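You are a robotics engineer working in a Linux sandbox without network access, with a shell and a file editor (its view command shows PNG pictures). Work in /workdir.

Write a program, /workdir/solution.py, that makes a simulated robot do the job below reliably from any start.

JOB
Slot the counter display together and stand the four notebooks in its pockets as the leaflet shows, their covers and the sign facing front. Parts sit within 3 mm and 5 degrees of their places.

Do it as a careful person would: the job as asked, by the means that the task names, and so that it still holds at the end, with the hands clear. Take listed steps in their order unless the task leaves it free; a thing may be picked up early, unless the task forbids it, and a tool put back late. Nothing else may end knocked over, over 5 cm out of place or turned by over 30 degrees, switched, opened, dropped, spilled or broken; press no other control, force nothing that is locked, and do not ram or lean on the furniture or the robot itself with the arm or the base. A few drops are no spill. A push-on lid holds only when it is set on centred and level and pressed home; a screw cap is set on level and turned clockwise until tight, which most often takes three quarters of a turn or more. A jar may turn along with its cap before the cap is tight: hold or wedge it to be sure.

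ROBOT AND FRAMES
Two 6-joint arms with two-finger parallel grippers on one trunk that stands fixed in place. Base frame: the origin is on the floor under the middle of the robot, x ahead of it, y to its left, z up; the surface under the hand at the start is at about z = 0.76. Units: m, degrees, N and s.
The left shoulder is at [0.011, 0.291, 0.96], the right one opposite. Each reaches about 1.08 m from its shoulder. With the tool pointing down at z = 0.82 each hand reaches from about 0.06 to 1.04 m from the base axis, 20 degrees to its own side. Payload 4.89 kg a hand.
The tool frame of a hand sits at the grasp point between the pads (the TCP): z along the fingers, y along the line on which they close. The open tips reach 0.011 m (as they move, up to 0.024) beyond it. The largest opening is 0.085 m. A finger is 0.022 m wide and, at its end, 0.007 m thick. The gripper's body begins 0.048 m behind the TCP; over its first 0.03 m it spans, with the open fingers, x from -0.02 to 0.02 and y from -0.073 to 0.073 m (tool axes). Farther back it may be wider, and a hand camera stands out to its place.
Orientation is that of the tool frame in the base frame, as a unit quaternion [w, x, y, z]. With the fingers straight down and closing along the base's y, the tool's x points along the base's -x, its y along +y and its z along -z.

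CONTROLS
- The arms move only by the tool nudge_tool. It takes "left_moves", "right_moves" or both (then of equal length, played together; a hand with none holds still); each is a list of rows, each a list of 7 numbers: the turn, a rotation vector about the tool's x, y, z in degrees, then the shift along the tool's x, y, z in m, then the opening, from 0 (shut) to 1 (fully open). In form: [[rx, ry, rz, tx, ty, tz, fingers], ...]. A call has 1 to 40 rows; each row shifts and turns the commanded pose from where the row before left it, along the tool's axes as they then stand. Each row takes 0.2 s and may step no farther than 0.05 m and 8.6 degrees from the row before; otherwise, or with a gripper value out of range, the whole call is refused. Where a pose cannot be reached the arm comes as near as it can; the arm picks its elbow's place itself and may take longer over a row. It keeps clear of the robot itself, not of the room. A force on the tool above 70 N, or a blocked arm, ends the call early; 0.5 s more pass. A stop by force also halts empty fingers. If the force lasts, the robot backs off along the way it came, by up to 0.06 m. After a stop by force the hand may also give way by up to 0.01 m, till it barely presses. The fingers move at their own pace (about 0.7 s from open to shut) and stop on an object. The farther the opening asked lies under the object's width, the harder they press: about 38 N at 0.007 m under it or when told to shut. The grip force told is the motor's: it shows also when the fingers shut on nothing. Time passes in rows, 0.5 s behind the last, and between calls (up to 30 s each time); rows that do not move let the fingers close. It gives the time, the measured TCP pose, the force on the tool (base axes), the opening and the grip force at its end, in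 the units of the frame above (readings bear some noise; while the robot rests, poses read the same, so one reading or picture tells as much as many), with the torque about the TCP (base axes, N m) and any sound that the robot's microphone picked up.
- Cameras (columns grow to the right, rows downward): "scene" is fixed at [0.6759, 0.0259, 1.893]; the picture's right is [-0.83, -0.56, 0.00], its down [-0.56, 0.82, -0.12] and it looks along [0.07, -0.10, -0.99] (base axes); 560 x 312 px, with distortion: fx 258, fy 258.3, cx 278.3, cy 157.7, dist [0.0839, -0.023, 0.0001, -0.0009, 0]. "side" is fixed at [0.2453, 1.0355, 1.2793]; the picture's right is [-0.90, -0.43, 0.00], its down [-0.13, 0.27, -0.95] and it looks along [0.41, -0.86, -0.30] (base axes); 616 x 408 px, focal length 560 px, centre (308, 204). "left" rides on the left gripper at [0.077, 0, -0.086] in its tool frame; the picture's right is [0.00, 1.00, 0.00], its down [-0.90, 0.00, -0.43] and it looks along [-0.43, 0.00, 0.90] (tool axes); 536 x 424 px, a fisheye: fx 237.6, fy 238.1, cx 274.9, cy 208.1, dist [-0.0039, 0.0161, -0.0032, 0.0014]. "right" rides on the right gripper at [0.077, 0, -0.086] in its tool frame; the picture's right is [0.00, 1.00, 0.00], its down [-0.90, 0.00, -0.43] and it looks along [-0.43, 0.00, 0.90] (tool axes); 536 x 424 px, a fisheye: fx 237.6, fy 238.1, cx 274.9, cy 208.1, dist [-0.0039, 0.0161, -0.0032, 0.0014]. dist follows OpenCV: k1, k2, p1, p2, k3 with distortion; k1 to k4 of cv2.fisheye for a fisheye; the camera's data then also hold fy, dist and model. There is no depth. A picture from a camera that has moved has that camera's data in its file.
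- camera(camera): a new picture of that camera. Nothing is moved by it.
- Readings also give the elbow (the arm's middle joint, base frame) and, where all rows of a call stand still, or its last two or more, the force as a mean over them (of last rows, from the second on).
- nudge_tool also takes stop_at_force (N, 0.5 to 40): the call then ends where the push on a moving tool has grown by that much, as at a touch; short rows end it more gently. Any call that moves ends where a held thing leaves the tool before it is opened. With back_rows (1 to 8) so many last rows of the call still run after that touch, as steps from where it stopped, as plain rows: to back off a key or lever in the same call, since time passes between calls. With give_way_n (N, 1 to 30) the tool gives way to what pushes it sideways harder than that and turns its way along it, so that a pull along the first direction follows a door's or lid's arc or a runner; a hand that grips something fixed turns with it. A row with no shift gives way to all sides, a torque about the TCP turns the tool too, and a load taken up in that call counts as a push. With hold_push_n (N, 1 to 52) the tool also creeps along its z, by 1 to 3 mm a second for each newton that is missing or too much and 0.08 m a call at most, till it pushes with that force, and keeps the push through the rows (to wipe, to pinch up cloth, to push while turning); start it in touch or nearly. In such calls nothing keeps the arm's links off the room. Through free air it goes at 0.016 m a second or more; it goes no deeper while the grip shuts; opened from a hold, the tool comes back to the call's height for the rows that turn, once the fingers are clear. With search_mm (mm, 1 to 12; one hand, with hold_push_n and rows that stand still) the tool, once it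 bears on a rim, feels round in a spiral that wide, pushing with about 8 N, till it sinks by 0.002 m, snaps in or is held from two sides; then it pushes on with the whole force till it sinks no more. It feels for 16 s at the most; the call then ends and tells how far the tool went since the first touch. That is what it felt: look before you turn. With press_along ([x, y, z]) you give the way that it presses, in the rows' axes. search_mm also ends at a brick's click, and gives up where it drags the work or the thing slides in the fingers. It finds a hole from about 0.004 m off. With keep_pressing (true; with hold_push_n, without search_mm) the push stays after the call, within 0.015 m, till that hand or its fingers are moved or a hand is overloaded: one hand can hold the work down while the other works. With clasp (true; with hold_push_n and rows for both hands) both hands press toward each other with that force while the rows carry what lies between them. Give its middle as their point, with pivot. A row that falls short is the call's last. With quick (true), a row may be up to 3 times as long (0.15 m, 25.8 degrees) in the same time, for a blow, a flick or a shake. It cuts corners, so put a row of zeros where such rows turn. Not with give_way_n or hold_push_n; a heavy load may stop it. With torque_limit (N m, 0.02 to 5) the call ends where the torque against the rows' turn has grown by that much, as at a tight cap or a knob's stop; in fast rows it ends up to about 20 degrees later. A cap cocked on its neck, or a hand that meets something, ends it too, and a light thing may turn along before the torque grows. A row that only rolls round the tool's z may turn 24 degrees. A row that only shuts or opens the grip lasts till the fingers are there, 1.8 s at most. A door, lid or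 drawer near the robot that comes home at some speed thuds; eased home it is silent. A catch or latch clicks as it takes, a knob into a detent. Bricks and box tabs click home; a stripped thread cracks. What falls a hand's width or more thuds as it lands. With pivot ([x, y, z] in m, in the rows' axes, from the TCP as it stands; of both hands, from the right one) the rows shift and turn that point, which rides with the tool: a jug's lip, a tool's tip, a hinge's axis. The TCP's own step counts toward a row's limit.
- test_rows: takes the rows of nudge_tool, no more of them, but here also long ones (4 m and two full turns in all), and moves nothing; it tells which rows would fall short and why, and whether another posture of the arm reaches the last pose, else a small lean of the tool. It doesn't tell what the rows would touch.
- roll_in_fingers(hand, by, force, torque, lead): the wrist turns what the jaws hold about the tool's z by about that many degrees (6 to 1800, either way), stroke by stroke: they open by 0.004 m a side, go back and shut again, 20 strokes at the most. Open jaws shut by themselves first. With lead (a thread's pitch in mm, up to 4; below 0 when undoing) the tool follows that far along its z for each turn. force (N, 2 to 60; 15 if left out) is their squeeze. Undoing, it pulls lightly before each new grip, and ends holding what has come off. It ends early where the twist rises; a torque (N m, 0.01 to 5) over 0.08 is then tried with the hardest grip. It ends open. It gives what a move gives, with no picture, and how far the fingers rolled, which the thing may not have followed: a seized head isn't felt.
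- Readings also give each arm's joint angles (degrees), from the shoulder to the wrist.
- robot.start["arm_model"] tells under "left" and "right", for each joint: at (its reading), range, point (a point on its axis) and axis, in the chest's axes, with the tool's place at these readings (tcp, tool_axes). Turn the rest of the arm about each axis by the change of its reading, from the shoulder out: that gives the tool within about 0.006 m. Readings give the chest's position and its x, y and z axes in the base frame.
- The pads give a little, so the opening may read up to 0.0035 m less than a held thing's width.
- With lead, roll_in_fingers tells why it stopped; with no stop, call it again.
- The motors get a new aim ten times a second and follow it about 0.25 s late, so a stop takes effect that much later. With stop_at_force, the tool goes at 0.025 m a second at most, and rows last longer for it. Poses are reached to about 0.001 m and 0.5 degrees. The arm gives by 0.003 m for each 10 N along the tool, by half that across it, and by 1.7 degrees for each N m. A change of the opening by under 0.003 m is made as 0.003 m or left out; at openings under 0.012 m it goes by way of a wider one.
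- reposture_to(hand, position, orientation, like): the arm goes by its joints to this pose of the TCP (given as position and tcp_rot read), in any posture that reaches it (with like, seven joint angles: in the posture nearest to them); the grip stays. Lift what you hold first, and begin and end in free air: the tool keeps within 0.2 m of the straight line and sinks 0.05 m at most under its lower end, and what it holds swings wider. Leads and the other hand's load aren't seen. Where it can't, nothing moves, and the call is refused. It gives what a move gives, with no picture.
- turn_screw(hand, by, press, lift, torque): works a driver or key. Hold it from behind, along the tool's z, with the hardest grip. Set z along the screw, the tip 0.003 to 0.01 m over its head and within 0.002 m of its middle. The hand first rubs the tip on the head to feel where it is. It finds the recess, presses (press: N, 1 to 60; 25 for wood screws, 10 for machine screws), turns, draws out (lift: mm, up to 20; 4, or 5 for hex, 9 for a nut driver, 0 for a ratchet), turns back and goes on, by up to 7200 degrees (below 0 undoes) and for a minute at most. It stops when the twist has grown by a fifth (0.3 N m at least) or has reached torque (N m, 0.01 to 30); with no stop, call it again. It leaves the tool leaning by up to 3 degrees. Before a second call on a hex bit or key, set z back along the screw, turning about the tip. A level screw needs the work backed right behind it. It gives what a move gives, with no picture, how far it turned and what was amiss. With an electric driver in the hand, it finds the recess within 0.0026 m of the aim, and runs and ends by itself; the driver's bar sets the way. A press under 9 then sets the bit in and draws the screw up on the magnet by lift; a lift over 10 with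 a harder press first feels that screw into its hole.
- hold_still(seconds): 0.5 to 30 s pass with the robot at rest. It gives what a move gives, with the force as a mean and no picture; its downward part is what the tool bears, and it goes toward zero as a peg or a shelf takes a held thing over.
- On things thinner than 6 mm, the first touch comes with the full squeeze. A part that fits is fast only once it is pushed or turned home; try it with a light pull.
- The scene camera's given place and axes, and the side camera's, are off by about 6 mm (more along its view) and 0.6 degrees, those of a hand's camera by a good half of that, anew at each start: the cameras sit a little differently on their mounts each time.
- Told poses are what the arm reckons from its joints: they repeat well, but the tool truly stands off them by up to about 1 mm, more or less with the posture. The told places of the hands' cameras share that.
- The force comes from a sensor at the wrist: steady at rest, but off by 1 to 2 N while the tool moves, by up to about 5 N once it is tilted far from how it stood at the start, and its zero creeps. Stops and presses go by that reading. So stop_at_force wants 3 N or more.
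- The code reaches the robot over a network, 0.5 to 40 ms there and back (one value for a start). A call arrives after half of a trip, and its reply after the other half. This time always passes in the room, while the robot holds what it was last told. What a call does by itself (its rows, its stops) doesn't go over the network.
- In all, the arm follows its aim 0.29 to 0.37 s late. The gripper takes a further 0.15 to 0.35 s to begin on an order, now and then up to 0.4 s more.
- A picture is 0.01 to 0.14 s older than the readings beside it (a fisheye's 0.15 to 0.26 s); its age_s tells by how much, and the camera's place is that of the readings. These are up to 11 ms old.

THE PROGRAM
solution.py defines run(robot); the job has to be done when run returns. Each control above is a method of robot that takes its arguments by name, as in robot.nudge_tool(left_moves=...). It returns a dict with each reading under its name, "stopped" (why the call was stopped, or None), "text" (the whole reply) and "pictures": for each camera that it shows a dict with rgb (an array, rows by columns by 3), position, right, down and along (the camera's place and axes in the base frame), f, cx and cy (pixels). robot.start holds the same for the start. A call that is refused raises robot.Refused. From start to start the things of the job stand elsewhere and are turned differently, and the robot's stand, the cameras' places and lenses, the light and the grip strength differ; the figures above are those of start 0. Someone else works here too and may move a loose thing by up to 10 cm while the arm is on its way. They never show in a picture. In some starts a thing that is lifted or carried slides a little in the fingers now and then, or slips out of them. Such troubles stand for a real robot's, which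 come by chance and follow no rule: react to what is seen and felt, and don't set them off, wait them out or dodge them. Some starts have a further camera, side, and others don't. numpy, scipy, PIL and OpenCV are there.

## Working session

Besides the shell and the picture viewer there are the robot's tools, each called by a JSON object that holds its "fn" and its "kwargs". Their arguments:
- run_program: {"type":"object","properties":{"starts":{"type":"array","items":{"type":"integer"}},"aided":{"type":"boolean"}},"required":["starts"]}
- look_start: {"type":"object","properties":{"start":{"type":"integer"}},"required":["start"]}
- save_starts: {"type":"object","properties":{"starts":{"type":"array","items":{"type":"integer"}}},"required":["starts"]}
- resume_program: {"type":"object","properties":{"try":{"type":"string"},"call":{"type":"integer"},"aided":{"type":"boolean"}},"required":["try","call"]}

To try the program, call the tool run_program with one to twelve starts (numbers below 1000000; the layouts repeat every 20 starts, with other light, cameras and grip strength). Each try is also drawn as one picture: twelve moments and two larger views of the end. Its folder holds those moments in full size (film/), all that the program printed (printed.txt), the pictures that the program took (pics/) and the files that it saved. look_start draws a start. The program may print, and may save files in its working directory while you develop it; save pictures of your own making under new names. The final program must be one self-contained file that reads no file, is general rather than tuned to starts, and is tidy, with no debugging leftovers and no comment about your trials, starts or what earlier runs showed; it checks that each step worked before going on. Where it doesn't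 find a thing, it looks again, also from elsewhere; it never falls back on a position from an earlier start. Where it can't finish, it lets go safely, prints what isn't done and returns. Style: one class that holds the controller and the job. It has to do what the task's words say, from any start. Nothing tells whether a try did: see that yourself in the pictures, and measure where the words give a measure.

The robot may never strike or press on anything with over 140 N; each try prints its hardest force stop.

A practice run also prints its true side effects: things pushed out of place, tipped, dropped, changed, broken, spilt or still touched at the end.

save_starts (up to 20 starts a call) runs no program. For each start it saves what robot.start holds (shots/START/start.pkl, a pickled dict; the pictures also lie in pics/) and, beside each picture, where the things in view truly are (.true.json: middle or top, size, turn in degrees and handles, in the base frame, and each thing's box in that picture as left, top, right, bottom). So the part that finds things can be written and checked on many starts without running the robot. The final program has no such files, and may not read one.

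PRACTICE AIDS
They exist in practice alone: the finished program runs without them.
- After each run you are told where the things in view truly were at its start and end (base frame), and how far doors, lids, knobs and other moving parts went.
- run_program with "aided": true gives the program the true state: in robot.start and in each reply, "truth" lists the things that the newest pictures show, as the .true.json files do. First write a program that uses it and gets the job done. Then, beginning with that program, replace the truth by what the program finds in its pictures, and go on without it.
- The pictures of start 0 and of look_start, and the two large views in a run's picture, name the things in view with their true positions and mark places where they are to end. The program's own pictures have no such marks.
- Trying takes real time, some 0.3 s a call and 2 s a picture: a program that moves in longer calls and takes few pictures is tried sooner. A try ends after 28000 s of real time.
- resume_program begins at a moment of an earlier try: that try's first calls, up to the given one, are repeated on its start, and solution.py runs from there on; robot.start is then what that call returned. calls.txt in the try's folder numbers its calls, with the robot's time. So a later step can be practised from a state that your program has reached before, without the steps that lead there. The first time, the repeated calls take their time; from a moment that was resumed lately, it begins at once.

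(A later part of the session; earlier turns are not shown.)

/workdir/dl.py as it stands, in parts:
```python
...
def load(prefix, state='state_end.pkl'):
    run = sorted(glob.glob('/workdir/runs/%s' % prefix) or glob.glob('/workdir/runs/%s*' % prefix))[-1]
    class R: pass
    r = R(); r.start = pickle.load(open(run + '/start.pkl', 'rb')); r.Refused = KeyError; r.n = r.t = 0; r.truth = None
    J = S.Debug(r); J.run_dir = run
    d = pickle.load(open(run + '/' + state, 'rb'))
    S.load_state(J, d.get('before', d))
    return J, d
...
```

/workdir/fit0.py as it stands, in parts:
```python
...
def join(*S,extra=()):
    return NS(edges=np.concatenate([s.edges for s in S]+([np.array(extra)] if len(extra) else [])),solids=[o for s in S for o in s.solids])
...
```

```bash
cd /workdir && grep -n "" runs/028_start37/log.txt | sed -n '60,190p' | cut -c1-260
```

```text
60:[139  348s] grip left x -20 z 0 lean 0 flip 1 gap 3.8 force 23.3 final True
61:[144  366s] hold low panel vs seat [-3.55 -1.25 89.09] [ 0.28  2.54 -0.23] | in hand [-2.25 -0.13 -1.54] [ 0.06  2.67 -0.  ] | holder [ 0.86 -1.14  1.69] [-0.01  0.06  0.07] sup 0.76 0.80 case 32
62:[147  369s] hold low panel vs seat [ 0.73  0.33 49.29] [ 0.26 -0.41 -0.25] | in hand [ 0.3   0.4  -0.33] [ 0.19 -0.23  0.  ] | holder [ 0.01 -0.22  0.44] [-0.03  0.11  0.02] sup 0.83 0.71 case 33
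63:[148  372s] lower 4 vs seat [ 0.64  0.34 38.26] [ 0.34 -0.33 -0.25] dF [-0.2 -0.2  1.3]
64:[149  376s]   send left 18 {'stop_at_force': 13} err [ 0.9   0.01 -2.67] [ 0.04  0.53 -0.04] F [-1.   1.8  7. ] gap 3.8  []
65:[149  376s] lower 13 vs seat [1.76 0.5  0.24] [ 0.33 -0.82 -0.09] dF [-1.1  2.   6.2]
66:[151  381s]   send left 13 {'stop_at_force': 4} err [-0.02 -0.12  2.53] [-0.14 -0.22 -0.03] F [ 0.2 -0.1 -0.9] gap 12.2  []
67:[152  386s] way left low panel z [-0. -0. -1.] y [ 0.5   0.87 -0.  ] tip [-35.  92.  75.] room [19.75 15.45  7.59]
68:[154  394s] way right low panel z [-0.    0.21 -0.98] y [-0.5   0.85  0.18] tip [ -37.   -112.47   74.9 ] room [27.21 20.25  7.24]
69:[159  408s]   send left 12 {'stop_at_force': 40} err [ 0.17 -0.3  -8.86] [ 0.11 -0.05  0.08] F [-3.8  1.  18.7] gap 0.0  []
70:[159  408s]   send right 12 {'stop_at_force': 40} err [-0.95  1.89 -7.87] [-0.25 -0.54 -0.44] F [-2.5 -0.7 14.8] gap 0.0  []
71:[159  408s] press 0.009 True left -0.1 d [-0.28 -0.16] F [-3.8  1.  18.7] right -1.0 d [-0.1   0.44] F [-2.5 -0.7 14.8] 
72:[167  426s] locate base True agree [0.93 0.68] sup [0.74 0.88 0.75 0.7  0.75] moved [-0.16 -0.34 -0.05] [ 0.18 -0.03  0.11] vs truth [ 0.08 -0.99  0.19] yaw 0.0 tilt 0 case 34
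73:[167  426s] seated low panel True [ 0.51 -0.33  0.06] [-1.6  -0.11 -0.07] sup 0.88 vs truth [ 0.72 -0.37 -0.4 ] yaw -0.1 tilt 1 case 35
74:[167  426s] === MOVE medium panel to base left x -20 z 3 lean 0 flip 1 cost 0.70
75:[171  442s] locate panel rack True agree [0.87 0.76] sup [0.67 0.88 0.8  0.8 ] moved [0.45 0.36 0.73] [-0.08 -0.07  0.06] vs truth [ 0.06 -1.03 -0.34] yaw 0.0 tilt 0 case 36
76:[174  450s] locate panel rack True agree [0.91 0.77] sup [0.76 0.84 0.86 0.5 ] moved [-0.38 -0.86 -1.65] [-0.22  0.09 -0.04] vs truth [-0.52 -0.38 -1.99] yaw -0.0 tilt 0 case 37
77:[177  456s] grip left x -20 z 3 lean 0 flip 1 gap 3.8 force 24.2 final True
78:[182  474s] hold medium panel vs seat [ -2.85  -0.32 101.17] [-0.13  2.27  0.06] | in hand [-2.85 -0.05 -3.22] [ 0.05  2.37 -0.04] | holder [ 0.04 -0.07 -0.39] [-0.07 -0.02 -0.1 ] sup 0.81 0.88 case 38
79:[185  477s] hold medium panel vs seat [ 0.42  0.47 61.55] [0.1  0.09 0.01] | in hand [-0.17  0.01  0.11] [0.05 0.09 0.12] | holder [-0.25  0.09  0.18] [-0.    0.01  0.  ] sup 0.78 0.82 case 39
80:[186  481s] lower 4 vs seat [ 0.83  0.34 50.36] [-0.06  0.09  0.01] dF [-0.2 -1.4  1.6]
81:[187  486s]   send left 24 {'stop_at_force': 13} err [ 0.9   0.14 -3.93] [-0.02 -0.08  0.05] F [-0.5 -2.8 10.1] gap 3.8  []
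82:[187  486s] lower 13 vs seat [1.22 0.33 1.53] [0.02 0.17 0.01] dF [-0.8 -1.1  9.5]
83:[189  491s]   send left 12 {'stop_at_force': 4} err [-0.71  0.13  3.69] [-0.01 -0.04  0.02] F [-0.5 -0.8 -0.8] gap 12.2  []
84:[190  496s] way left medium panel z [-0.  0. -1.] y [0. 1. 0.] tip [-16.  92. 100.] room [30.   19.34 12.28]
85:[192  503s] way right medium panel z [-0.    0.21 -0.98] y [0.   0.98 0.21] tip [ -16.   -112.47   99.9 ] room [30.   19.69 12.33]
86:[197  517s]   send left 12 {'stop_at_force': 40} err [-0.16  1.33 -9.15] [-0.1  -0.19  0.13] F [-3.7  3.7 18.9] gap 0.0  []
87:[197  517s]   send right 12 {'stop_at_force': 40} err [ 0.08  2.97 -8.  ] [-0.38 -0.04 -0.22] F [-2.9  2.4 16.2] gap 0.0  []
88:[197  517s] press 0.009 True left 0.1 d [0.18 1.33] F [-3.7  3.7 18.9] right -0.8 d [-0.07  1.24] F [-2.9  2.4 16.2] 
89:[203  531s] locate base True agree [0.91 0.67] sup [0.58 0.83 0.83 0.71 0.69 0.66] moved [ 0.21 -0.18  1.03] [ 0.03 -0.02  0.06] vs truth [ 0.23 -1.02  0.82] yaw -0.0 tilt 0 case 40
90:[203  531s] seated medium panel True [ 0.42  0.03 -0.12] [-0.41  0.21  0.16] sup 0.83 vs truth [ 0.5  -0.48  0.77] yaw 0.1 tilt 1 case 41
91:[203  531s] === MOVE sign to panel rack left x 0 z 0 lean 0 flip 1 cost 0.23
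92:[205  539s] locate panel rack True agree [0.85 0.68] sup [0.63 0.7  0.86] moved [ 1.02 -4.51  1.65] [ 0.18 -0.11  0.04] vs truth [-5.08  0.57 -0.32] yaw 0.0 tilt 0 case 42
93:[208  547s] locate panel rack True agree [0.75 0.65] sup [0.53 0.7  0.77] moved [-0.64 -0.48 -0.02] [ 0.01  0.02 -0.04] vs truth [-5.26  1.34 -0.34] yaw -0.0 tilt 0 case 43
94:[211  553s] grip left x 0 z 0 lean 0 flip 1 gap 3.8 force 24.9 final True
95:[218  575s] hold sign vs seat [-0.36 -5.99 61.67] [-0.62 -0.05  0.08] | in hand [-0.25  0.23 -5.19] [-0.    0.07 -0.  ] | holder [0.48 4.9  0.39] [0.16 0.03 0.02] sup 0.78 0.81 case 44
96:[221  578s] hold sign vs seat [ 1.48  0.1  24.45] [ 0.2  -0.12  0.08] | in hand [ 0.09  0.23 -0.75] [ 0.1  -0.05 -0.  ] | holder [-0.24  0.19 -0.7 ] [-0.05 -0.   -0.  ] sup 0.77 0.77 case 45
97:[222  582s] lower 4 vs seat [ 1.45  0.29 12.55] [ 0.14 -0.22  0.08] dF [0.6 0.1 0.6]
98:[223  584s] lower 4 vs seat [1.   0.22 0.35] [ 0.1  -0.06  0.08] dF [-0.8 -0.7  1.2]
99:[227  589s] seated sign True [1.12 0.07 0.11] [-0.04  0.12  0.11] sup 0.84 vs truth [ 0.35 -0.33 -0.89] yaw 0.0 tilt 0 case 46
100:[227  589s] === MOVE tall panel to base left x 0 z 3 lean 0 flip 1 cost 0.62
101:[228  597s]   send right 32 {} err [ 2.5  0.4 -1.1] [-0.11 -0.11 -0.11] F [-0.1  0.2 -0.3] gap 85.1  []
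102:[231  601s] locate panel rack True agree [0.92 0.78] sup [0.56 0.71 0.89] moved [ 0.05  0.21 -0.79] [-0.1   0.02  0.06] vs truth [ 0.57 -0.78 -1.21] yaw -0.0 tilt 0 case 47
103:[234  610s] locate panel rack True agree [0.93 0.75] sup [0.81 0.78 0.8 ] moved [-0.13 -0.36  0.14] [ 0.01  0.03 -0.07] vs truth [ 0.29 -0.52 -1.07] yaw -0.1 tilt 0 case 48
104:[237  615s] grip left x 0 z 3 lean 0 flip 1 gap 3.8 force 24.5 final True
105:[243  635s] hold tall panel vs seat [  0.57  -0.41 118.25] [ 0.3  -0.49  0.08] | in hand [ 0.53 -0.12  0.78] [ 0.12 -0.3  -0.08] | holder [ 0.12  0.02 -1.15] [ 0.01  0.13 -0.11] sup 0.85 0.68 case 49
106:[246  638s] hold tall panel vs seat [-0.2   0.97 73.35] [0.18 0.12 0.06] | in hand [-0.17  0.53 -0.37] [0.14 0.16 0.1 ] | holder [-0.08 -0.06  0.13] [ 0.03 -0.08  0.05] sup 0.81 0.73 case 50
107:[249  640s] hold tall panel vs seat [ 0.07 -1.5  74.27] [-0.19  0.03  0.02] | in hand [-0.16 -0.    0.26] [ 0.    0.05 -0.03] | holder [ 0.27 -0.21 -0.07] [-0.02  0.11  0.  ] sup 0.82 0.66 case 51
108:[252  642s] hold tall panel vs seat [-0.04  0.07 73.95] [-0.29 -0.01  0.07] | in hand [0.44 0.06 0.08] [ 0.03 -0.04  0.02] | holder [-0.31 -0.15  0.29] [ 0.   -0.13 -0.03] sup 0.83 0.77 case 52
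109:[253  646s] lower 4 vs seat [-0.03  0.59 62.45] [-0.29 -0.01  0.07] dF [-0.1 -0.8  0.2]
110:[254  652s]   send left 29 {'stop_at_force': 13} err [ 2.25  0.66 -3.93] [0.15 0.07 0.07] F [ 0.2 -5.1  9.6] gap 3.8  []
111:[254  652s] lower 13 vs seat [2.47 0.33 1.15] [-0.04 -0.09 -0.01] dF [-0.4 -4.   9.4]
112:[256  658s]   send left 12 {'stop_at_force': 4} err [-2.54  0.36  3.71] [-0.04  0.03  0.04] F [ 1.  -0.7 -0.1] gap 12.2  []
113:[259  666s] way left tall panel z [-0.   -0.21 -0.98] y [ 0.    0.98 -0.21] tip [ -0.   112.47 124.9 ] room [30.   30.   24.13]
114:[261  673s] way right tall panel z [-0.    0.21 -0.98] y [0.   0.98 0.21] tip [  -0.   -112.47  124.9 ] room [30.   30.   24.67]
115:[267  690s]   send left 12 {'stop_at_force': 40} err [ -0.65  -2.04 -11.66] [ 0.11 -0.55  0.04] F [-1.5  0.6 25.4] gap 0.0  []
116:[267  690s]   send right 12 {'stop_at_force': 40} err [ 0.27  1.96 -8.09] [-0.13 -0.5  -0.2 ] F [-3.2  0.2 15.7] gap 0.0  []
117:[267  690s] press 0.009 False left 2.9 d [0.67 0.42] F [-1.5  0.6 25.4] right -0.7 d [-0.26  0.23] F [-3.2  0.2 15.7] 
118:[268  691s]   send left 5 {'stop_at_force': 40} err [ -0.85  -2.66 -16.53] [ 0.33 -0.76  0.18] F [-3.   1.2 33.9] gap 0.0  []
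119:[268  691s]   send right 5 {'stop_at_force': 40} err [  0.28   3.36 -13.72] [-0.7  -0.73 -0.22] F [-4.3  0.2 26.9] gap 0.0  []
120:[268  691s] press 0.015 False left 1.9 d [0.87 0.82] F [-3.   1.2 33.9] right -1.0 d [-0.26  0.43] F [-4.3  0.2 26.9] 
121:[270  695s] !!! FAIL RuntimeError('the tall panel does not sit right')
122:[270  695s] === MOVE tall panel to base left x 0 z 3 lean 0 flip 0 cost 0.57
123:[283  731s] locate base True agree [0.75 0.69] sup [0.72 0.9  0.87 0.57 0.57 0.58] moved [-0.8   0.36  0.18] [-0.06  0.11 -0.01] vs truth [-0.57 -0.93  0.28] yaw -0.2 tilt 0 case 53
124:[283  731s] locate cheek rack True agree [0.92 0.66] sup [0.7] moved [0.84 0.43 0.45] [-0.12 -0.    0.28] vs truth [-2.43  0.76  0.12] yaw -0.3 tilt 0 case 54
125:[283  731s] !!! hunt tall panel True at [711.11 118.53 835.32] normal [ 0.98 -0.01  0.21] up [-0.21 -0.01  0.98] sup 0.67 vs truth [11.11  0.53  1.32] yaw -0.3 tilt 1 case 55
126:[284  746s] take right faces F [ 0.6 -1.   0.8] [-0.4  0.6 -0.6]
127:[288  776s] sight True tall panel [-0.76 -0.11  0.29] [ 0.14 -0.89  0.  ] match 0.67 sup 0.65 vs truth [10.94  1.28  1.58] yaw -0.5 tilt 1 case 56
128:[291  781s]   send right 3 {} err [0.19 1.94 0.01] [-0.8   0.16  0.13] F [-4.  -1.3  0.6] gap 6.7  []
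129:[292  783s]   send right 3 {} err [-0.74 -0.93  0.15] [ 0.9  -0.13  0.12] F [-1.   0.1 -0.4] gap 16.6  []
130:[293  785s] missed gap 16.6
131:[293  785s] !!! FAIL RuntimeError('the fingers missed the tall panel')
132:[293  785s] === MOVE tall panel to base right x 10 z 3 lean 0 flip 1 cost 0.62
133:[304  816s] locate base True agree [0.71 0.72] sup [0.75 0.91 0.91 0.66 0.61 0.62] moved [1.62 0.42 0.64] [-0.02 -0.07 -0.23] vs truth [-0.98 -0.51  0.91] yaw -0.4 tilt 0 case 57
134:[304  816s] locate cheek rack True agree [0.93 0.67] sup [0.75] moved [0.05 0.14 0.13] [ 0.01 -0.02 -0.1 ] vs truth [-2.38  0.89  0.26] yaw -0.4 tilt 0 case 58
135:[304  816s] !!! hunt tall panel True at [706.42 118.26 835.18] normal [ 0.99 -0.01  0.14] up [-0.14 -0.01  0.99] sup 0.73 vs truth [4.42 0.26 1.18] yaw -0.4 tilt 2 case 59
136:[305  830s] take right faces F [ 0.8 -0.5 -0.2] [-0.1  0.4 -0.6]
137:[308  858s] sight True tall panel [-0.79  0.94 -0.36] [ 1.12 -0.88 -0.03] match 0.75 sup 0.72 vs truth [5.41 1.04 0.96] yaw -0.5 tilt 2 case 60
138:[311  864s]   send right 3 {} err [ 0.19  0.46 -0.04] [-1.05 -0.18 -0.07] F [-2.7 -0.3 -0.1] gap 5.8  []
139:[311  864s] grip right x 10 z 3 lean 0 flip 1 gap 5.8 force 26.5 final True
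140:[312  871s] ### MOVED display base [0.702, 0.12, 0.785] -90.0 -> [0.712, 0.118, 0.853] -91.0
141:[312  871s]   send right 30 {'stop_at_force': 8} err [-0.02  0.5   0.04] [ 1.22 -0.02  0.43] F [-0.6 -0.1 -6.8] gap 3.8  []
142:[313  873s] ### MOVED display base [0.712, 0.118, 0.853] -91.0 -> [0.693, 0.118, 0.857] -91.0
143:[315  880s] ### MOVED display base [0.694, 0.118, 0.855] -90.0 -> [0.697, 0.118, 0.85] -90.0
144:[317  880s] find base score 0.33 [714.59 149.83 758.52] -0.0 vs truth [ 17.59  31.83 -66.48] yaw 0.0 tilt 10 case 61
145:[317  880s] locate base False agree [0.28 0.21] sup [0.38 0.4  0.12 0.23 0.15 0.06] moved [ 0. -0.  0.] [-0.  0.  0.] vs truth [  4.02   1.49 -64.09] yaw -0.4 tilt 10 case 62
146:[318  886s] ### MOVED display base [0.697, 0.118, 0.85] -90.0 -> [0.698, 0.119, 0.846] -89.0
147:[319  886s] find base score 0.47 [778.91 177.76 758.52] 12.0 vs truth [ 80.91  58.76 -62.48] yaw 11.0 tilt 10 case 63
148:[319  886s] locate base False agree [0.18 0.1 ] sup [0.07 0.18 0.15 0.07 0.03 0.21] moved [ 0. -0.  0.] [-0.  0.  0.] vs truth [  3.02   0.49 -60.09] yaw -1.4 tilt 10 case 64
149:[320  892s] ### MOVED display base [0.698, 0.119, 0.846] -89.0 -> [0.7, 0.12, 0.843] -90.0
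150:[321  892s] find base score 0.54 [789.97 136.05 758.52] 1.0 vs truth [ 89.97  16.05 -59.48] yaw 1.0 tilt 10 case 65
151:[321  892s] locate base False agree [0.2  0.11] sup [0.13 0.35 0.26 0.17 0.08 0.07] moved [ 0. -0.  0.] [-0.  0.  0.] vs truth [  1.02  -0.51 -57.09] yaw -0.4 tilt 10 case 66
152:[322  898s] ### MOVED display base [0.7, 0.12, 0.843] -90.0 -> [0.704, 0.121, 0.832] -88.0
153:[323  898s] find base score 0.41 [876.1  256.79 758.52] 30.0 vs truth [171.1  135.79 -48.48] yaw 28.0 tilt 13 case 67
154:[323  898s] locate base False agree [0.16 0.09] sup [0.02 0.08 0.04 0.1  0.21 0.  ] moved [ 0. -0.  0.] [-0.  0.  0.] vs truth [ -3.98  -1.51 -46.09] yaw -2.4 tilt 13 case 68
155:[323  898s] hold tall panel vs seat [  0.77  -0.26 116.34] [-0.05 -0.29 -0.02] | in hand [0. 0. 0.] [0. 0. 0.] | holder [ 0. -0.  0.] [-0.  0.  0.] sup 0.72 0.02 case 69
156:[323  898s] !!! FAIL RuntimeError('the base is not to be found')
157:[323  898s] === MOVE tall panel to base left x 0 z 3 lean 0 flip 0 cost 0.80
158:[324  906s] ### MOVED display base [0.705, 0.121, 0.832] -88.0 -> [0.705, 0.122, 0.82] -87.0
159:[326  906s] find base score 0.36 [717.   248.33 758.52] -1.0 vs truth [ 12.   126.33 -36.48] yaw -4.0 tilt 18 case 70
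160:[326  906s] locate base False agree [0.32 0.26] sup [0.31 0.2  0.28 0.2  0.27 0.11] moved [ 0. -0.  0.] [-0.  0.  0.] vs truth [ -3.98  -2.51 -34.09] yaw -3.4 tilt 18 case 71
161:[328  912s] find base score 0.43 [749.84 105.23 758.52] -26.0 vs truth [ 44.84 -15.77 -36.48] yaw -29.0 tilt 18 case 72
162:[328  912s] locate base False agree [0.25 0.12] sup [0.14 0.19 0.11 0.1  0.13 0.09] moved [ 0. -0.  0.] [-0.  0.  0.] vs truth [ -3.98  -1.51 -34.09] yaw -3.4 tilt 18 case 73
163:[329  918s] ### MOVED display base [0.705, 0.121, 0.82] -87.0 -> [0.705, 0.13, 0.785] -87.0
164:[330  918s] find base score 0.49 [782.01 107.95 758.52] -8.0 vs truth [ 77.01 -22.05  -1.48] yaw -11.0 tilt 0 case 74
165:[330  918s] locate base False agree [0.39 0.15] sup [0.23 0.17 0.3  0.16 0.08 0.07] moved [ 0. -0.  0.] [-0.  0.  0.] vs truth [ -3.98 -10.51   0.91] yaw -3.4 tilt 0 case 75
166:[332  924s] find base score 0.45 [714.27 142.43 758.52] 11.0 vs truth [ 9.27 12.43 -1.48] yaw 8.0 tilt 0 case 76
167:[332  924s] locate base False agree [0.56 0.14] sup [0.1  0.3  0.14 0.06 0.34 0.37] moved [ 0. -0.  0.] [-0.  0.  0.] vs truth [ -3.98 -10.51   0.91] yaw -3.4 tilt 0 case 77
168:[332  924s] hold tall panel vs seat [  0.77  -0.26 116.34] [-0.05 -0.29 -0.02] | in hand [0. 0. 0.] [0. 0. 0.] | holder [ 0. -0.  0.] [-0.  0.  0.] sup 0.72 0.10 case 78
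169:[332  924s] !!! FAIL RuntimeError('the base is not to be found')
170:[332  924s] === MOVE tall panel to base left x 0 z 3 lean 0 flip 0 cost 0.80
171:[335  932s] find base score 0.45 [704.71 132.02 758.52] 3.0 vs truth [-0.29  2.02 -1.48] yaw 0.0 tilt 0 case 79
172:[335  932s] locate base False agree [0.38 0.27] sup [0.72 0.29 0.4  0.1  0.26 0.27] moved [ 0. -0.  0.] [-0.  0.  0.] vs truth [ -3.98 -10.51   0.91] yaw -3.4 tilt 0 case 80
173:[337  938s] find base score 0.44 [772.85 121.7  758.52] -12.0 vs truth [67.85 -8.3  -1.48] yaw -15.0 tilt 0 case 81
174:[337  938s] locate base False agree [0.39 0.16] sup [0.2  0.19 0.2  0.37 0.06 0.19] moved [ 0. -0.  0.] [-0.  0.  0.] vs truth [ -3.98 -10.51   0.91] yaw -3.4 tilt 0 case 82
175:[339  944s] find base score 0.43 [725.   127.67 758.52] -0.0 vs truth [20.   -2.33 -1.48] yaw -3.0 tilt 0 case 83
176:[339  944s] locate base False agree [0.41 0.15] sup [0.24 0.4  0.07 0.22 0.15 0.15] moved [ 0. -0.  0.] [-0.  0.  0.] vs truth [ -3.98 -10.51   0.91] yaw -3.4 tilt 0 case 84
177:[341  950s] find base score 0.45 [727.53 133.69 758.52] -0.0 vs truth [22.53  3.69 -1.48] yaw -3.0 tilt 0 case 85
178:[341  950s] locate base False agree [0.55 0.14] sup [0.07 0.38 0.1  0.11 0.06 0.36] moved [ 0. -0.  0.] [-0.  0.  0.] vs truth [ -3.98 -10.51   0.91] yaw -3.4 tilt 0 case 86
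179:[341  950s] hold tall panel vs seat [  0.77  -0.26 116.34] [-0.05 -0.29 -0.02] | in hand [0. 0. 0.] [0. 0. 0.] | holder [ 0. -0.  0.] [-0.  0.  0.] sup 0.72 0.07 case 87
180:[341  950s] !!! FAIL RuntimeError('the base is not to be found')
181:[341  950s] === MOVE tall panel to base left x 0 z 3 lean 0 flip 0 cost 0.80
182:[344  958s] find base score 0.46 [704.94 130.31 758.52] 3.0 vs truth [-0.06  0.31 -1.48] yaw 0.0 tilt 0 case 88
183:[344  958s] locate base False agree [0.4  0.28] sup [0.69 0.29 0.37 0.08 0.29 0.27] moved [ 0. -0.  0.] [-0.  0.  0.] vs truth [ -3.98 -10.51   0.91] yaw -3.4 tilt 0 case 89
184:[348  968s] find base score 0.44 [777.29 180.39 758.52] 15.0 vs truth [72.29 50.39 -1.48] yaw 12.0 tilt 0 case 90
185:[348  968s] locate base False agree [0.39 0.15] sup [0.13 0.13 0.42 0.06 0.07 0.12] moved [ 0. -0.  0.] [-0.  0.  0.] vs truth [ -3.98 -10.51   0.91] yaw -3.4 tilt 0 case 91
186:[350  974s] find base score 0.50 [780.91 109.47 758.52] -8.0 vs truth [ 75.91 -20.53  -1.48] yaw -11.0 tilt 0 case 92
187:[350  974s] locate base False agree [0.41 0.15] sup [0.17 0.19 0.37 0.17 0.06 0.08] moved [ 0. -0.  0.] [-0.  0.  0.] vs truth [ -3.98 -10.51   0.91] yaw -3.4 tilt 0 case 93
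188:[353  982s] find base score 0.46 [726.23 136.33 758.52] 2.0 vs truth [21.23  6.33 -1.48] yaw -1.0 tilt 0 case 94
189:[353  982s] locate base False agree [0.56 0.14] sup [0.11 0.35 0.11 0.11 0.18 0.32] moved [ 0. -0.  0.] [-0.  0.  0.] vs truth [ -3.98 -10.51   0.91] yaw -3.4 tilt 0 case 95
190:[353  982s] hold tall panel vs seat [  0.77  -0.26 116.34] [-0.05 -0.29 -0.02] | in hand [0. 0. 0.] [0. 0. 0.] | holder [ 0. -0.  0.] [-0.  0.  0.] sup 0.72 0.11 case 96
```

View /workdir/runs/028_start37/film.png

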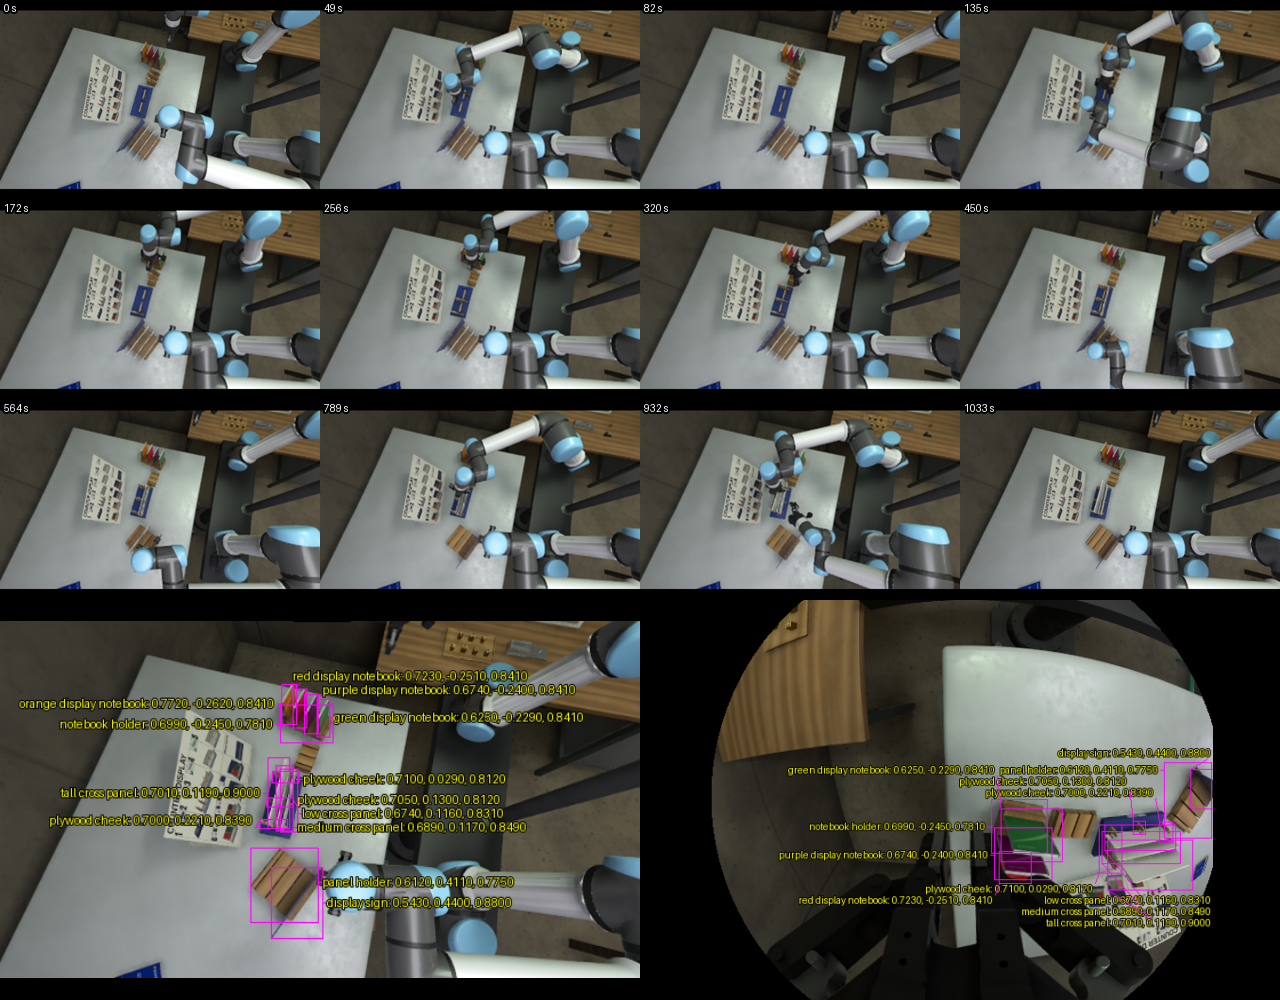

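```bash
cd /workdir && cat dl.py && cat > /tmp/tr.py <<'E'
import pickle,glob,sys
run=sys.argv[1]
for f in sorted(glob.glob('runs/%s/view_*.pkl'%run)):
    n=int(f[-7:-4])
    if int(sys.argv[2])<=n<=int(sys.argv[3]):
        d=pickle.load(open(f,'rb'))
        print(n,d['hand'],'|'.join('%s %s t%s %s'%(t['name'].split()[0][:4],[round(c*1000) for c in t['centre']],t.get('tilt'),[round(c*1000) for c in t['foot_top_z']]) for t in d['truth'] if ('cheek' in t['name'] or 'panel' in t['name']) and 'holder' not in t['name'] and abs(t['centre'][1]-0.12)<0.15))
E
python3 /tmp/tr.py 028_start37 38 70; grep -h "press\|final\|before" runs/028_start2[134]/log.txt | cut -c1-200
```

```text
import sys, pickle, glob, numpy as np, cv2, importlib.util
spec = importlib.util.spec_from_file_location('sol', '/workdir/solution.py'); S = importlib.util.module_from_spec(spec); spec.loader.exec_module(S)
def load(prefix, state='state_end.pkl'):
    run = sorted(glob.glob('/workdir/runs/%s' % prefix) or glob.glob('/workdir/runs/%s*' % prefix))[-1]
    class R: pass
    r = R(); r.start = pickle.load(open(run + '/start.pkl', 'rb')); r.Refused = KeyError; r.n = r.t = 0; r.truth = None
    J = S.Debug(r); J.run_dir = run
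    d = pickle.load(open(run + '/' + state, 'rb'))
    S.load_state(J, d.get('before', d))
    return J, d
def view(J, index):
    d = pickle.load(open('%s/view_%03d.pkl' % (J.run_dir, index), 'rb'))
    lens = dict(d['lens'], rgb=cv2.imdecode(d['lens']['rgb'], 1))
    v = S.make_view(lens, J.mounts[d['hand']], d['balls']); v.truth = d['truth']; v.index = index
    return v
38 left plyw [700, 223, 812] t0 [764, 861]|plyw [700, 120, 812] t0 [764, 860]|plyw [701, 17, 813] t1 [764, 861]|low [667, 122, 896] t2 [864, 929]
39 right plyw [700, 223, 812] t0 [764, 861]|plyw [700, 120, 812] t0 [764, 860]|plyw [701, 17, 813] t1 [764, 861]|low [667, 122, 896] t2 [864, 929]
40 left plyw [700, 223, 812] t0 [764, 861]|plyw [700, 120, 812] t0 [764, 860]|plyw [701, 17, 813] t1 [764, 861]|low [668, 119, 857] t0 [829, 885]
41 right plyw [700, 223, 812] t0 [764, 861]|plyw [700, 120, 812] t0 [764, 860]|plyw [701, 17, 813] t1 [764, 861]|low [668, 119, 857] t0 [829, 885]
42 left plyw [700, 221, 812] t3 [764, 860]|plyw [700, 119, 812] t1 [764, 860]|plyw [700, 16, 812] t1 [764, 861]|low [668, 119, 808] t1 [780, 835]
43 left plyw [700, 221, 812] t3 [764, 860]|plyw [700, 119, 812] t1 [764, 860]|plyw [700, 16, 812] t1 [764, 861]|low [668, 119, 808] t1 [780, 835]
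44 left plyw [700, 221, 812] t3 [764, 860]|plyw [700, 119, 812] t1 [764, 860]|plyw [700, 16, 812] t1 [764, 861]|low [668, 119, 808] t1 [780, 835]
45 left plyw [700, 221, 812] t3 [764, 860]|plyw [700, 119, 812] t1 [764, 860]|plyw [700, 16, 812] t1 [764, 861]|low [668, 119, 808] t1 [780, 835]|medi [684, 121, 921] t2 [877, 966]
46 right plyw [700, 221, 812] t3 [764, 860]|plyw [700, 119, 812] t1 [764, 860]|plyw [700, 16, 812] t1 [764, 861]|low [668, 119, 808] t1 [780, 835]|medi [684, 121, 921] t2 [877, 966]
47 left plyw [700, 221, 812] t3 [764, 860]|plyw [700, 119, 812] t1 [764, 860]|plyw [700, 16, 812] t1 [764, 861]|low [668, 119, 808] t1 [780, 835]|medi [685, 119, 882] t0 [842, 922]
48 right plyw [700, 221, 812] t3 [764, 860]|plyw [700, 119, 812] t1 [764, 860]|plyw [700, 16, 812] t1 [764, 861]|low [668, 119, 808] t1 [780, 835]|medi [685, 119, 882] t0 [842, 922]
49 left plyw [700, 221, 812] t2 [764, 860]|plyw [700, 118, 812] t2 [764, 860]|plyw [700, 15, 812] t2 [764, 860]|low [668, 119, 809] t1 [780, 838]|medi [684, 119, 820] t1 [780, 860]
50 left plyw [700, 221, 812] t2 [764, 860]|plyw [700, 118, 812] t2 [764, 860]|plyw [700, 15, 812] t2 [764, 860]|low [668, 119, 809] t1 [780, 838]|medi [684, 119, 820] t1 [780, 860]
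51 left plyw [700, 221, 812] t2 [764, 860]|plyw [700, 118, 812] t2 [764, 860]|plyw [700, 15, 812] t2 [764, 860]|low [668, 119, 809] t1 [780, 838]|medi [684, 119, 820] t1 [780, 860]
52 left plyw [700, 221, 812] t2 [764, 860]|plyw [700, 118, 812] t2 [764, 860]|plyw [700, 15, 812] t2 [764, 860]|low [668, 119, 809] t1 [780, 838]|medi [684, 119, 820] t1 [780, 860]
53 right plyw [700, 221, 812] t2 [764, 860]|plyw [700, 118, 812] t2 [764, 860]|plyw [700, 15, 812] t2 [764, 860]|low [668, 119, 809] t1 [780, 838]|medi [684, 119, 820] t1 [780, 860]
54 left plyw [700, 221, 812] t2 [764, 860]|plyw [700, 118, 812] t2 [764, 860]|plyw [700, 15, 812] t2 [764, 860]|low [668, 119, 809] t1 [780, 838]|medi [684, 119, 820] t1 [780, 860]
55 right plyw [700, 221, 812] t2 [764, 860]|plyw [700, 118, 812] t2 [764, 860]|plyw [700, 15, 812] t2 [764, 860]|low [668, 119, 809] t1 [780, 838]|medi [684, 119, 820] t1 [780, 860]
56 left plyw [700, 221, 812] t2 [764, 860]|plyw [700, 118, 812] t2 [764, 860]|plyw [700, 15, 812] t2 [764, 860]|low [668, 119, 809] t1 [780, 838]|medi [684, 119, 820] t1 [780, 860]
57 right plyw [700, 221, 812] t2 [764, 860]|plyw [700, 118, 812] t2 [764, 860]|plyw [700, 15, 812] t2 [764, 860]|low [668, 119, 809] t1 [780, 838]|medi [684, 119, 820] t1 [780, 860]
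58 left plyw [700, 221, 812] t2 [764, 860]|plyw [700, 118, 812] t2 [764, 860]|plyw [700, 15, 812] t2 [764, 860]|low [668, 119, 809] t1 [780, 838]|medi [684, 119, 820] t1 [780, 860]
59 left plyw [700, 221, 812] t2 [764, 860]|plyw [700, 118, 812] t2 [764, 860]|plyw [700, 15, 812] t2 [764, 860]|low [668, 119, 809] t1 [780, 838]|medi [684, 119, 820] t1 [780, 860]
60 left plyw [700, 221, 812] t2 [764, 860]|plyw [700, 118, 812] t2 [764, 860]|plyw [700, 15, 812] t2 [764, 860]|low [668, 119, 809] t1 [780, 838]|medi [684, 119, 820] t1 [780, 860]|tall [700, 120, 951] t1 [897, 1005]
61 right plyw [700, 221, 812] t2 [764, 860]|plyw [700, 118, 812] t2 [764, 860]|plyw [700, 15, 812] t2 [764, 860]|low [668, 119, 809] t1 [780, 838]|medi [684, 119, 820] t1 [780, 860]|tall [700, 120, 951] t1 [897, 1005]
62 left plyw [700, 221, 812] t2 [764, 860]|plyw [700, 118, 812] t2 [764, 860]|plyw [700, 15, 812] t2 [764, 860]|low [668, 119, 809] t1 [780, 838]|medi [684, 119, 820] t1 [780, 860]|tall [701, 120, 907] t0 [854, 960]
63 right plyw [700, 221, 812] t2 [764, 860]|plyw [700, 118, 812] t2 [764, 860]|plyw [700, 15, 812] t2 [764, 860]|low [668, 119, 809] t1 [780, 838]|medi [684, 119, 820] t1 [780, 860]|tall [701, 120, 907] t0 [854, 960]
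64 left plyw [700, 221, 812] t2 [764, 860]|plyw [700, 118, 812] t2 [764, 860]|plyw [700, 15, 812] t2 [764, 860]|low [668, 119, 809] t1 [780, 838]|medi [684, 119, 820] t1 [780, 860]|tall [699, 119, 907] t1 [854, 960]
65 right plyw [700, 221, 812] t2 [764, 860]|plyw [700, 118, 812] t2 [764, 860]|plyw [700, 15, 812] t2 [764, 860]|low [668, 119, 809] t1 [780, 838]|medi [684, 119, 820] t1 [780, 860]|tall [699, 119, 907] t1 [854, 961]
66 left plyw [700, 221, 812] t2 [764, 860]|plyw [700, 118, 812] t2 [764, 860]|plyw [700, 15, 812] t2 [764, 860]|low [668, 119, 809] t1 [780, 838]|medi [684, 119, 820] t1 [780, 860]|tall [700, 120, 907] t1 [854, 960]
67 right plyw [700, 221, 812] t2 [764, 860]|plyw [700, 118, 812] t2 [764, 860]|plyw [700, 15, 812] t2 [764, 860]|low [668, 119, 809] t1 [780, 838]|medi [684, 119, 820] t1 [780, 860]|tall [700, 120, 907] t1 [854, 960]
68 right plyw [700, 221, 812] t2 [764, 860]|plyw [700, 119, 812] t2 [764, 860]|plyw [700, 16, 812] t2 [764, 860]|low [668, 119, 809] t1 [780, 837]|medi [684, 119, 821] t1 [780, 862]|tall [700, 118, 834] t1 [780, 888]
69 right plyw [700, 221, 812] t2 [764, 860]|plyw [700, 119, 812] t2 [764, 860]|plyw [700, 16, 812] t2 [764, 860]|low [668, 119, 809] t1 [780, 837]|medi [684, 119, 821] t1 [780, 862]|tall [700, 118, 834] t1 [780, 888]
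70 left plyw [700, 221, 812] t2 [764, 860]|plyw [700, 119, 812] t2 [764, 860]|plyw [700, 16, 812] t2 [764, 860]|low [668, 119, 809] t1 [780, 837]|medi [684, 119, 821] t1 [780, 862]|tall [700, 118, 834] t1 [780, 888]
[ 48  115s] grip right x 12 z -7 lean 0 flip 0 gap 4.0 force 28.9 final True
[ 68  170s] press 0.009 True right -2.0 d [-0.65  1.29] F [-2.8 -1.2 11. ] 
[ 80  195s] grip right x 12 z -7 lean 0 flip 0 gap 4.0 force 29.1 final True
[ 98  244s] press 0.009 True right -2.8 d [-0.08  0.91] F [-2.2 -1.6 11.5] 
[112  274s] grip right x 6 z -15 lean 0 flip 0 gap 4.0 force 29.4 final True
[134  323s] press 0.009 True right -3.3 d [0.03 0.31] F [-2.7 -0.8  9.6] 
[148  356s] grip left x 20 z 0 lean 0 flip 0 gap 4.0 force 29.3 final True
[170  421s] press 0.009 True left -0.4 d [0.12 0.68] F [-3.1  0.8 17. ] right -0.0 d [-0.18  0.39] F [-1.8  1.5 20.8] 
[186  461s] grip left x 20 z 3 lean 0 flip 0 gap 4.0 force 29.1 final True
[208  523s] press 0.009 False left 1.9 d [0.94 4.09] F [-2.3 11.8 18.4] right 0.7 d [0.4 1.1] F [-0.4  3.2 19.8] 
[209  525s] press 0.015 True left 0.3 d [0.94 4.39] F [-4.  12.9 26.9] right 0.5 d [0.6 1.6] F [-2.1  2.5 30.7] 
[228  570s] grip left x 0 z -47 lean 0 flip 1 gap 4.0 force 29.6 final True
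[261  643s] grip left x 0 z 3 lean 0 flip 0 gap 4.0 force 28.5 final True
[284  705s] press 0.009 False left 1.2 d [0.88 0.91] F [ 0.6  2.4 18. ] right 0.8 d [0.66 0.92] F [-1.3  1.7 18.6] 
[285  706s] press 0.015 True left 0.0 d [0.98 1.41] F [-0.8  5.1 27.9] right 0.4 d [0.96 1.02] F [-0.8  0.1 28.5] 
[301  747s] grip right x 0 z -11 lean 0 flip 1 gap 7.2 force 32.7 final True
[329  817s] grip right x 0 z -11 lean 0 flip 1 gap 7.2 force 32.7 final True
[359  896s] grip right x 0 z 0 lean 0 flip 1 gap 7.2 force 32.3 final True
[384  962s] grip right x 0 z 0 lean 0 flip 1 gap 7.2 force 33.0 final True
[416 1043s] grip left x 0 z -7 lean 30 flip 0 gap 4.0 force 29.4 final True
[440 1111s] press 0.009 True left -0.5 d [-0.34  0.43] F [ 0.7  2.5 15.1] right 0.1 d [-0.35  0.03] F [-1.  -1.6 18.7] 
[447 1124s] before left cheek [ 0. -1.  0.] tilt 1 [0.764, 0.86]
[447 1124s] before middle cheek [ 1. -1.  0.] tilt 1 [0.764, 0.86]
[447 1124s] before right cheek [ 1. -1.  0.] tilt 1 [0.764, 0.861]
[447 1124s] before low panel [1.  0.  4.5] tilt 2 [0.78, 0.843]
[447 1124s] before medium panel [ 1. -1.  1.] tilt 1 [0.78, 0.863]
[447 1124s] before tall panel [1.  0.  1.5] tilt 1 [0.781, 0.887]
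[447 1124s] before green notebook [ 1.25 -0.5   0.  ] tilt 0 [0.78, 0.926]
[447 1124s] before red notebook [0.25 0.5  0.  ] tilt 0 [0.78, 0.926]
[447 1124s] before purple notebook [0.25 0.5  0.  ] tilt 0 [0.81, 0.956]
[447 1124s] before orange notebook [-0.75 -0.5   0.  ] tilt 0 [0.81, 0.956]
[447 1124s] before sign [1.  0.  0.5] tilt 0 [0.78, 1.005]
[452 1142s] press 0.009 True left -0.8 d [0.12 0.82] F [-0.7  2.2 14.6] right 0.5 d [ 0.26 -0.58] F [-2.8 -1.1 18.7] 
[458 1157s] press 0.009 True left -0.4 d [0.05 1.09] F [-0.8  2.5 13.5] right -0.2 d [0.77 0.21] F [-1.1 -1.4 20.8] 
[464 1170s] press 0.009 True left -0.8 d [-0.01  0.6 ] F [-3.2  2.7 18.2] right -0.2 d [ 0.5  -0.88] F [-1.2 -1.4 16.3] 
[470 1185s] final left cheek [ 0. -1.  0.] tilt 2 [0.764, 0.86]
[470 1185s] final middle cheek [ 1. -1.  0.] tilt 1 [0.764, 0.86]
[470 1185s] final right cheek [ 1. -1.  0.] tilt 1 [0.764, 0.861]
[470 1185s] final low panel [1.  0.  0.5] tilt 1 [0.78, 0.835]
[470 1185s] final medium panel [1. 0. 1.] tilt 1 [0.78, 0.861]
[470 1185s] final tall panel [ 1.  -1.   0.5] tilt 1 [0.78, 0.885]
[470 1185s] final green notebook [ 1.25 -0.5   0.  ] tilt 0 [0.78, 0.926]
[470 1185s] final red notebook [0.25 0.5  0.  ] tilt 0 [0.78, 0.926]
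[470 1185s] final purple notebook [1.25 0.5  0.  ] tilt 0 [0.81, 0.956]
[470 1185s] final orange notebook [-0.75 -0.5   0.  ] tilt 0 [0.81, 0.956]
[470 1185s] final sign [ 1.  -1.   0.5] tilt 0 [0.78, 1.005]
[ 41  100s] grip right x 12 z -7 lean 15 flip 0 gap 4.0 force 37.9 final True
[ 68  161s] press 0.009 True right -2.9 d [-0.72  0.31] F [-1.9 -0.3 12.3] 
[ 81  190s] grip right x 12 z -7 lean 0 flip 0 gap 4.0 force 38.6 final True
[101  248s] press 0.009 True right -3.5 d [-1.39  0.13] F [-3.5  0.1 12.3] 
[118  283s] grip right x 6 z -15 lean 0 flip 0 gap 4.0 force 38.1 final True
[138  351s] press 0.009 True right -3.4 d [-0.7   0.23] F [-1.7  0.1  8.5] 
[153  386s] grip left x -20 z 0 lean 0 flip 0 gap 4.0 force 37.7 final True
[176  452s] press 0.009 True left -1.4 d [0.26 0.72] F [-3.2  4.1 17.2] right -0.5 d [0.21 0.3 ] F [-1.6  0.4 16.2] 
[190  488s] grip left x 20 z 3 lean 0 flip 0 gap 4.0 force 37.7 final True
[216  562s] press 0.009 False left 1.4 d [0.21 0.37] F [-3.8  2.3 21.5] right -0.3 d [-0.19  0.56] F [-2.   0.2 16. ] 
[217  563s] press 0.015 True left 0.2 d [0.41 0.97] F [-5.1  4.3 28.8] right -0.5 d [-0.19  1.06] F [-3.7  0.5 26.4] 
[233  605s] grip left x 0 z 0 lean 0 flip 1 gap 4.0 force 38.3 final True
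[274  687s] grip left x 0 z 3 lean 0 flip 0 gap 4.0 force 38.0 final True
[296  751s] press 0.009 True left 1.0 d [ 0.58 -0.24] F [-1.9 -0.4 19.8] right 0.3 d [1.15 0.26] F [-0.2  1.5 15.7] 
[311  790s] grip right x 0 z 0 lean 0 flip 0 gap 7.2 force 41.7 final True
[335  851s] grip right x 0 z -4 lean -15 flip 0 gap 7.2 force 41.8 final True
[363  925s] grip right x 0 z 0 lean 0 flip 0 gap 7.2 force 41.8 final True
[395 1006s] grip right x 12 z 0 lean 0 flip 1 gap 7.2 force 41.5 final True
[426 1086s] grip left x 0 z -36 lean 15 flip 1 gap 4.0 force 38.5 final True
[451 1158s] press 0.009 True left -0.9 d [0.66 1.29] F [ 1.2  4.7 13.6] right -1.3 d [0.02 1.19] F [ 0.3  4.8 13.3] 
[457 1170s] before left cheek [ 0.2  -1.98  0.  ] tilt 2 [0.764, 0.86]
[457 1170s] before middle cheek [ 0. -2.  0.] tilt 2 [0.764, 0.86]
[457 1170s] before right cheek [ 0.8  -2.02  0.  ] tilt 2 [0.764, 0.86]
[457 1170s] before low panel [-0.   -0.56  1.5 ] tilt 2 [0.78, 0.838]
[457 1170s] before medium panel [-0.   -1.28  2.  ] tilt 0 [0.781, 0.862]
[457 1170s] before tall panel [ 1.  -1.   2.5] tilt 0 [0.782, 0.888]
[457 1170s] before green notebook [ 0.15 -0.93  0.  ] tilt 0 [0.78, 0.926]
[457 1170s] before red notebook [-0.65 -0.92  0.  ] tilt 0 [0.78, 0.926]
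[457 1170s] before purple notebook [-0.85 -0.65  0.  ] tilt 0 [0.81, 0.956]
[457 1170s] before orange notebook [ 0.35 -1.64  0.  ] tilt 0 [0.81, 0.956]
[457 1170s] before sign [ 0.   -1.48  0.5 ] tilt 1 [0.78, 1.007]
[462 1188s] press 0.009 True left -0.7 d [-0.14  0.55] F [-1.2  0.4 18.5] right 0.5 d [ 0.51 -0.24] F [-0.7 -1.1 17.1] 
[468 1203s] press 0.009 True left -2.7 d [-0.41  0.44] F [-1.   0.9 14.1] right -0.3 d [ 1.36 -0.04] F [ 0.7  0.  17.5] 
[474 1217s] press 0.009 True left -2.1 d [0.75 0.51] F [-1.2  1.  13.6] right -0.6 d [ 0.75 -1.53] F [-2.3 -2.9 15.5] 
[482 1236s] final left cheek [-0.8  -1.98  0.  ] tilt 2 [0.764, 0.86]
[482 1236s] final middle cheek [ 0. -1.  0.] tilt 2 [0.764, 0.86]
[482 1236s] final right cheek [ 0.8  -1.02  0.  ] tilt 2 [0.764, 0.86]
[482 1236s] final low panel [-0.   -0.56  0.5 ] tilt 1 [0.78, 0.835]
[482 1236s] final medium panel [-1.   -1.28 -0.  ] tilt 0 [0.78, 0.86]
[482 1236s] final tall panel [ 0.  -1.   1.5] tilt 1 [0.781, 0.887]
[482 1236s] final green notebook [-0.85 -0.93  0.  ] tilt 0 [0.78, 0.926]
[482 1236s] final red notebook [-1.65 -0.92  0.  ] tilt 0 [0.78, 0.926]
[482 1236s] final purple notebook [-1.85 -0.65  0.  ] tilt 0 [0.81, 0.956]
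[482 1236s] final orange notebook [-0.65 -1.64  0.  ] tilt 0 [0.81, 0.956]
[482 1236s] final sign [ 0.   -1.48  0.5 ] tilt 1 [0.78, 1.007]
[ 41  103s] grip left x 12 z -7 lean 0 flip 0 gap 4.0 force 24.1 final True
[ 60  153s] press 0.009 True left -2.9 d [-0.13 -0.35] F [-5.6  0.2 14.5] 
[ 74  186s] grip right x 12 z -7 lean 15 flip 0 gap 4.0 force 25.0 final True
[ 93  241s] press 0.009 True right -2.1 d [-0.47  0.61] F [-3.6 -1.4 12.2] 
[107  270s] grip right x 6 z -15 lean 0 flip 0 gap 4.0 force 25.0 final True
[125  317s] press 0.009 True right -2.8 d [0.5  0.55] F [-3.6 -1.1 11. ] 
[139  350s] grip left x -20 z 0 lean 0 flip 1 gap 4.0 force 25.0 final True
[159  412s] press 0.009 True left 0.1 d [0.11 0.04] F [-2.9  2.  16.5] right -0.0 d [ 1.07 -0.76] F [-4.  -1.4 15.7] 
[175  455s] grip left x -20 z 3 lean 0 flip 1 gap 4.0 force 25.0 final True
[196  519s] press 0.009 True left -0.3 d [0.42 0.39] F [-2.   1.3 16.4] right 0.6 d [ 0.61 -0.9 ] F [-0.1 -0.4 16.4] 
[210  556s] grip left x 0 z 0 lean 0 flip 1 gap 4.0 force 25.7 final True
[236  622s] grip left x 0 z 3 lean 0 flip 1 gap 4.0 force 25.4 final True
[258  689s] press 0.009 True left -0.3 d [0.74 0.57] F [-0.8  2.3 15.7] right 0.4 d [0.5  0.58] F [-1.1  0.7 17.9] 
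[275  732s] grip right x 0 z -7 lean -15 flip 1 gap 7.2 force 29.0 final True
[302  799s] grip right x 0 z -7 lean -30 flip 1 gap 7.2 force 28.5 final True
[328  866s] grip right x 0 z 0 lean -30 flip 1 gap 7.2 force 28.7 final True
[356  940s] grip right x 0 z 0 lean -45 flip 0 gap 7.2 force 29.1 final True
[384 1015s] grip left x 0 z -19 lean 30 flip 1 gap 4.0 force 25.8 final True
[423 1105s] press 0.009 False left 0.3 d [-0.7   0.69] F [-0.7  0.5 14.3] right 1.0 d [-0.36  0.2 ] F [-0.3  0.3 16.4] 
[424 1106s] press 0.015 True left 0.1 d [-0.8   1.89] F [-0.6  3.8 24.5] right 0.7 d [-0.16 -0.9 ] F [-0.6 -2.8 24.5] 
[432 1123s] before left cheek [ 0. -1.  0.] tilt 1 [0.764, 0.86]
[432 1123s] before middle cheek [ 0. -1.  0.] tilt 1 [0.764, 0.86]
[432 1123s] before right cheek [ 0. -1.  0.] tilt 1 [0.764, 0.86]
[432 1123s] before low panel [0.  0.  1.5] tilt 2 [0.78, 0.838]
[432 1123s] before medium panel [ 0.  0. -0.] tilt 0 [0.78, 0.86]
[432 1123s] before tall panel [ 0.  -1.   0.5] tilt 0 [0.78, 0.885]
[432 1123s] before green notebook [-0.75 -2.5   0.  ] tilt 0 [0.78, 0.926]
[432 1123s] before red notebook [-0.75 -0.5   0.  ] tilt 0 [0.78, 0.926]
[432 1123s] before purple notebook [0.25 0.5  0.  ] tilt 0 [0.81, 0.956]
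[432 1123s] before orange notebook [-0.75  0.5   0.  ] tilt 0 [0.81, 0.956]
[432 1123s] before sign [ 1.  -1.   0.5] tilt 1 [0.78, 1.005]
[437 1142s] press 0.009 True left -0.6 d [-0.35  0.77] F [-0.9  2.4 15.6] right 0.8 d [ 0.74 -1.41] F [-1.9 -0.9 16. ] 
[443 1156s] press 0.009 True left -0.9 d [ 0.08 -0.07] F [-1.2  2.3 17.4] right 0.3 d [ 0.66 -0.54] F [-2.6 -1.7 15.5] 
[449 1170s] press 0.009 True left -0.8 d [-0.12  1.4 ] F [-1.2  3.5 16.1] right 0.1 d [ 0.38 -0.3 ] F [-4.6 -1.  16.5] 
[456 1188s] final left cheek [ 0. -1.  0.] tilt 1 [0.764, 0.86]
[456 1188s] final middle cheek [ 0. -1.  0.] tilt 1 [0.764, 0.86]
[456 1188s] final right cheek [ 0. -1.  0.] tilt 1 [0.764, 0.86]
[456 1188s] final low panel [0.  0.  0.5] tilt 2 [0.78, 0.835]
[456 1188s] final medium panel [ 0.  0. -0.] tilt 0 [0.78, 0.86]
[456 1188s] final tall panel [ 0.  -1.   0.5] tilt 0 [0.78, 0.885]
[456 1188s] final green notebook [-0.75 -2.5   0.  ] tilt 0 [0.78, 0.926]
[456 1188s] final red notebook [-0.75 -0.5   0.  ] tilt 0 [0.78, 0.926]
[456 1188s] final purple notebook [0.25 0.5  0.  ] tilt 0 [0.81, 0.956]
[456 1188s] final orange notebook [-0.75  0.5   0.  ] tilt 0 [0.81, 0.956]
[456 1188s] final sign [-0.  -1.   0.5] tilt 0 [0.78, 1.005]
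```

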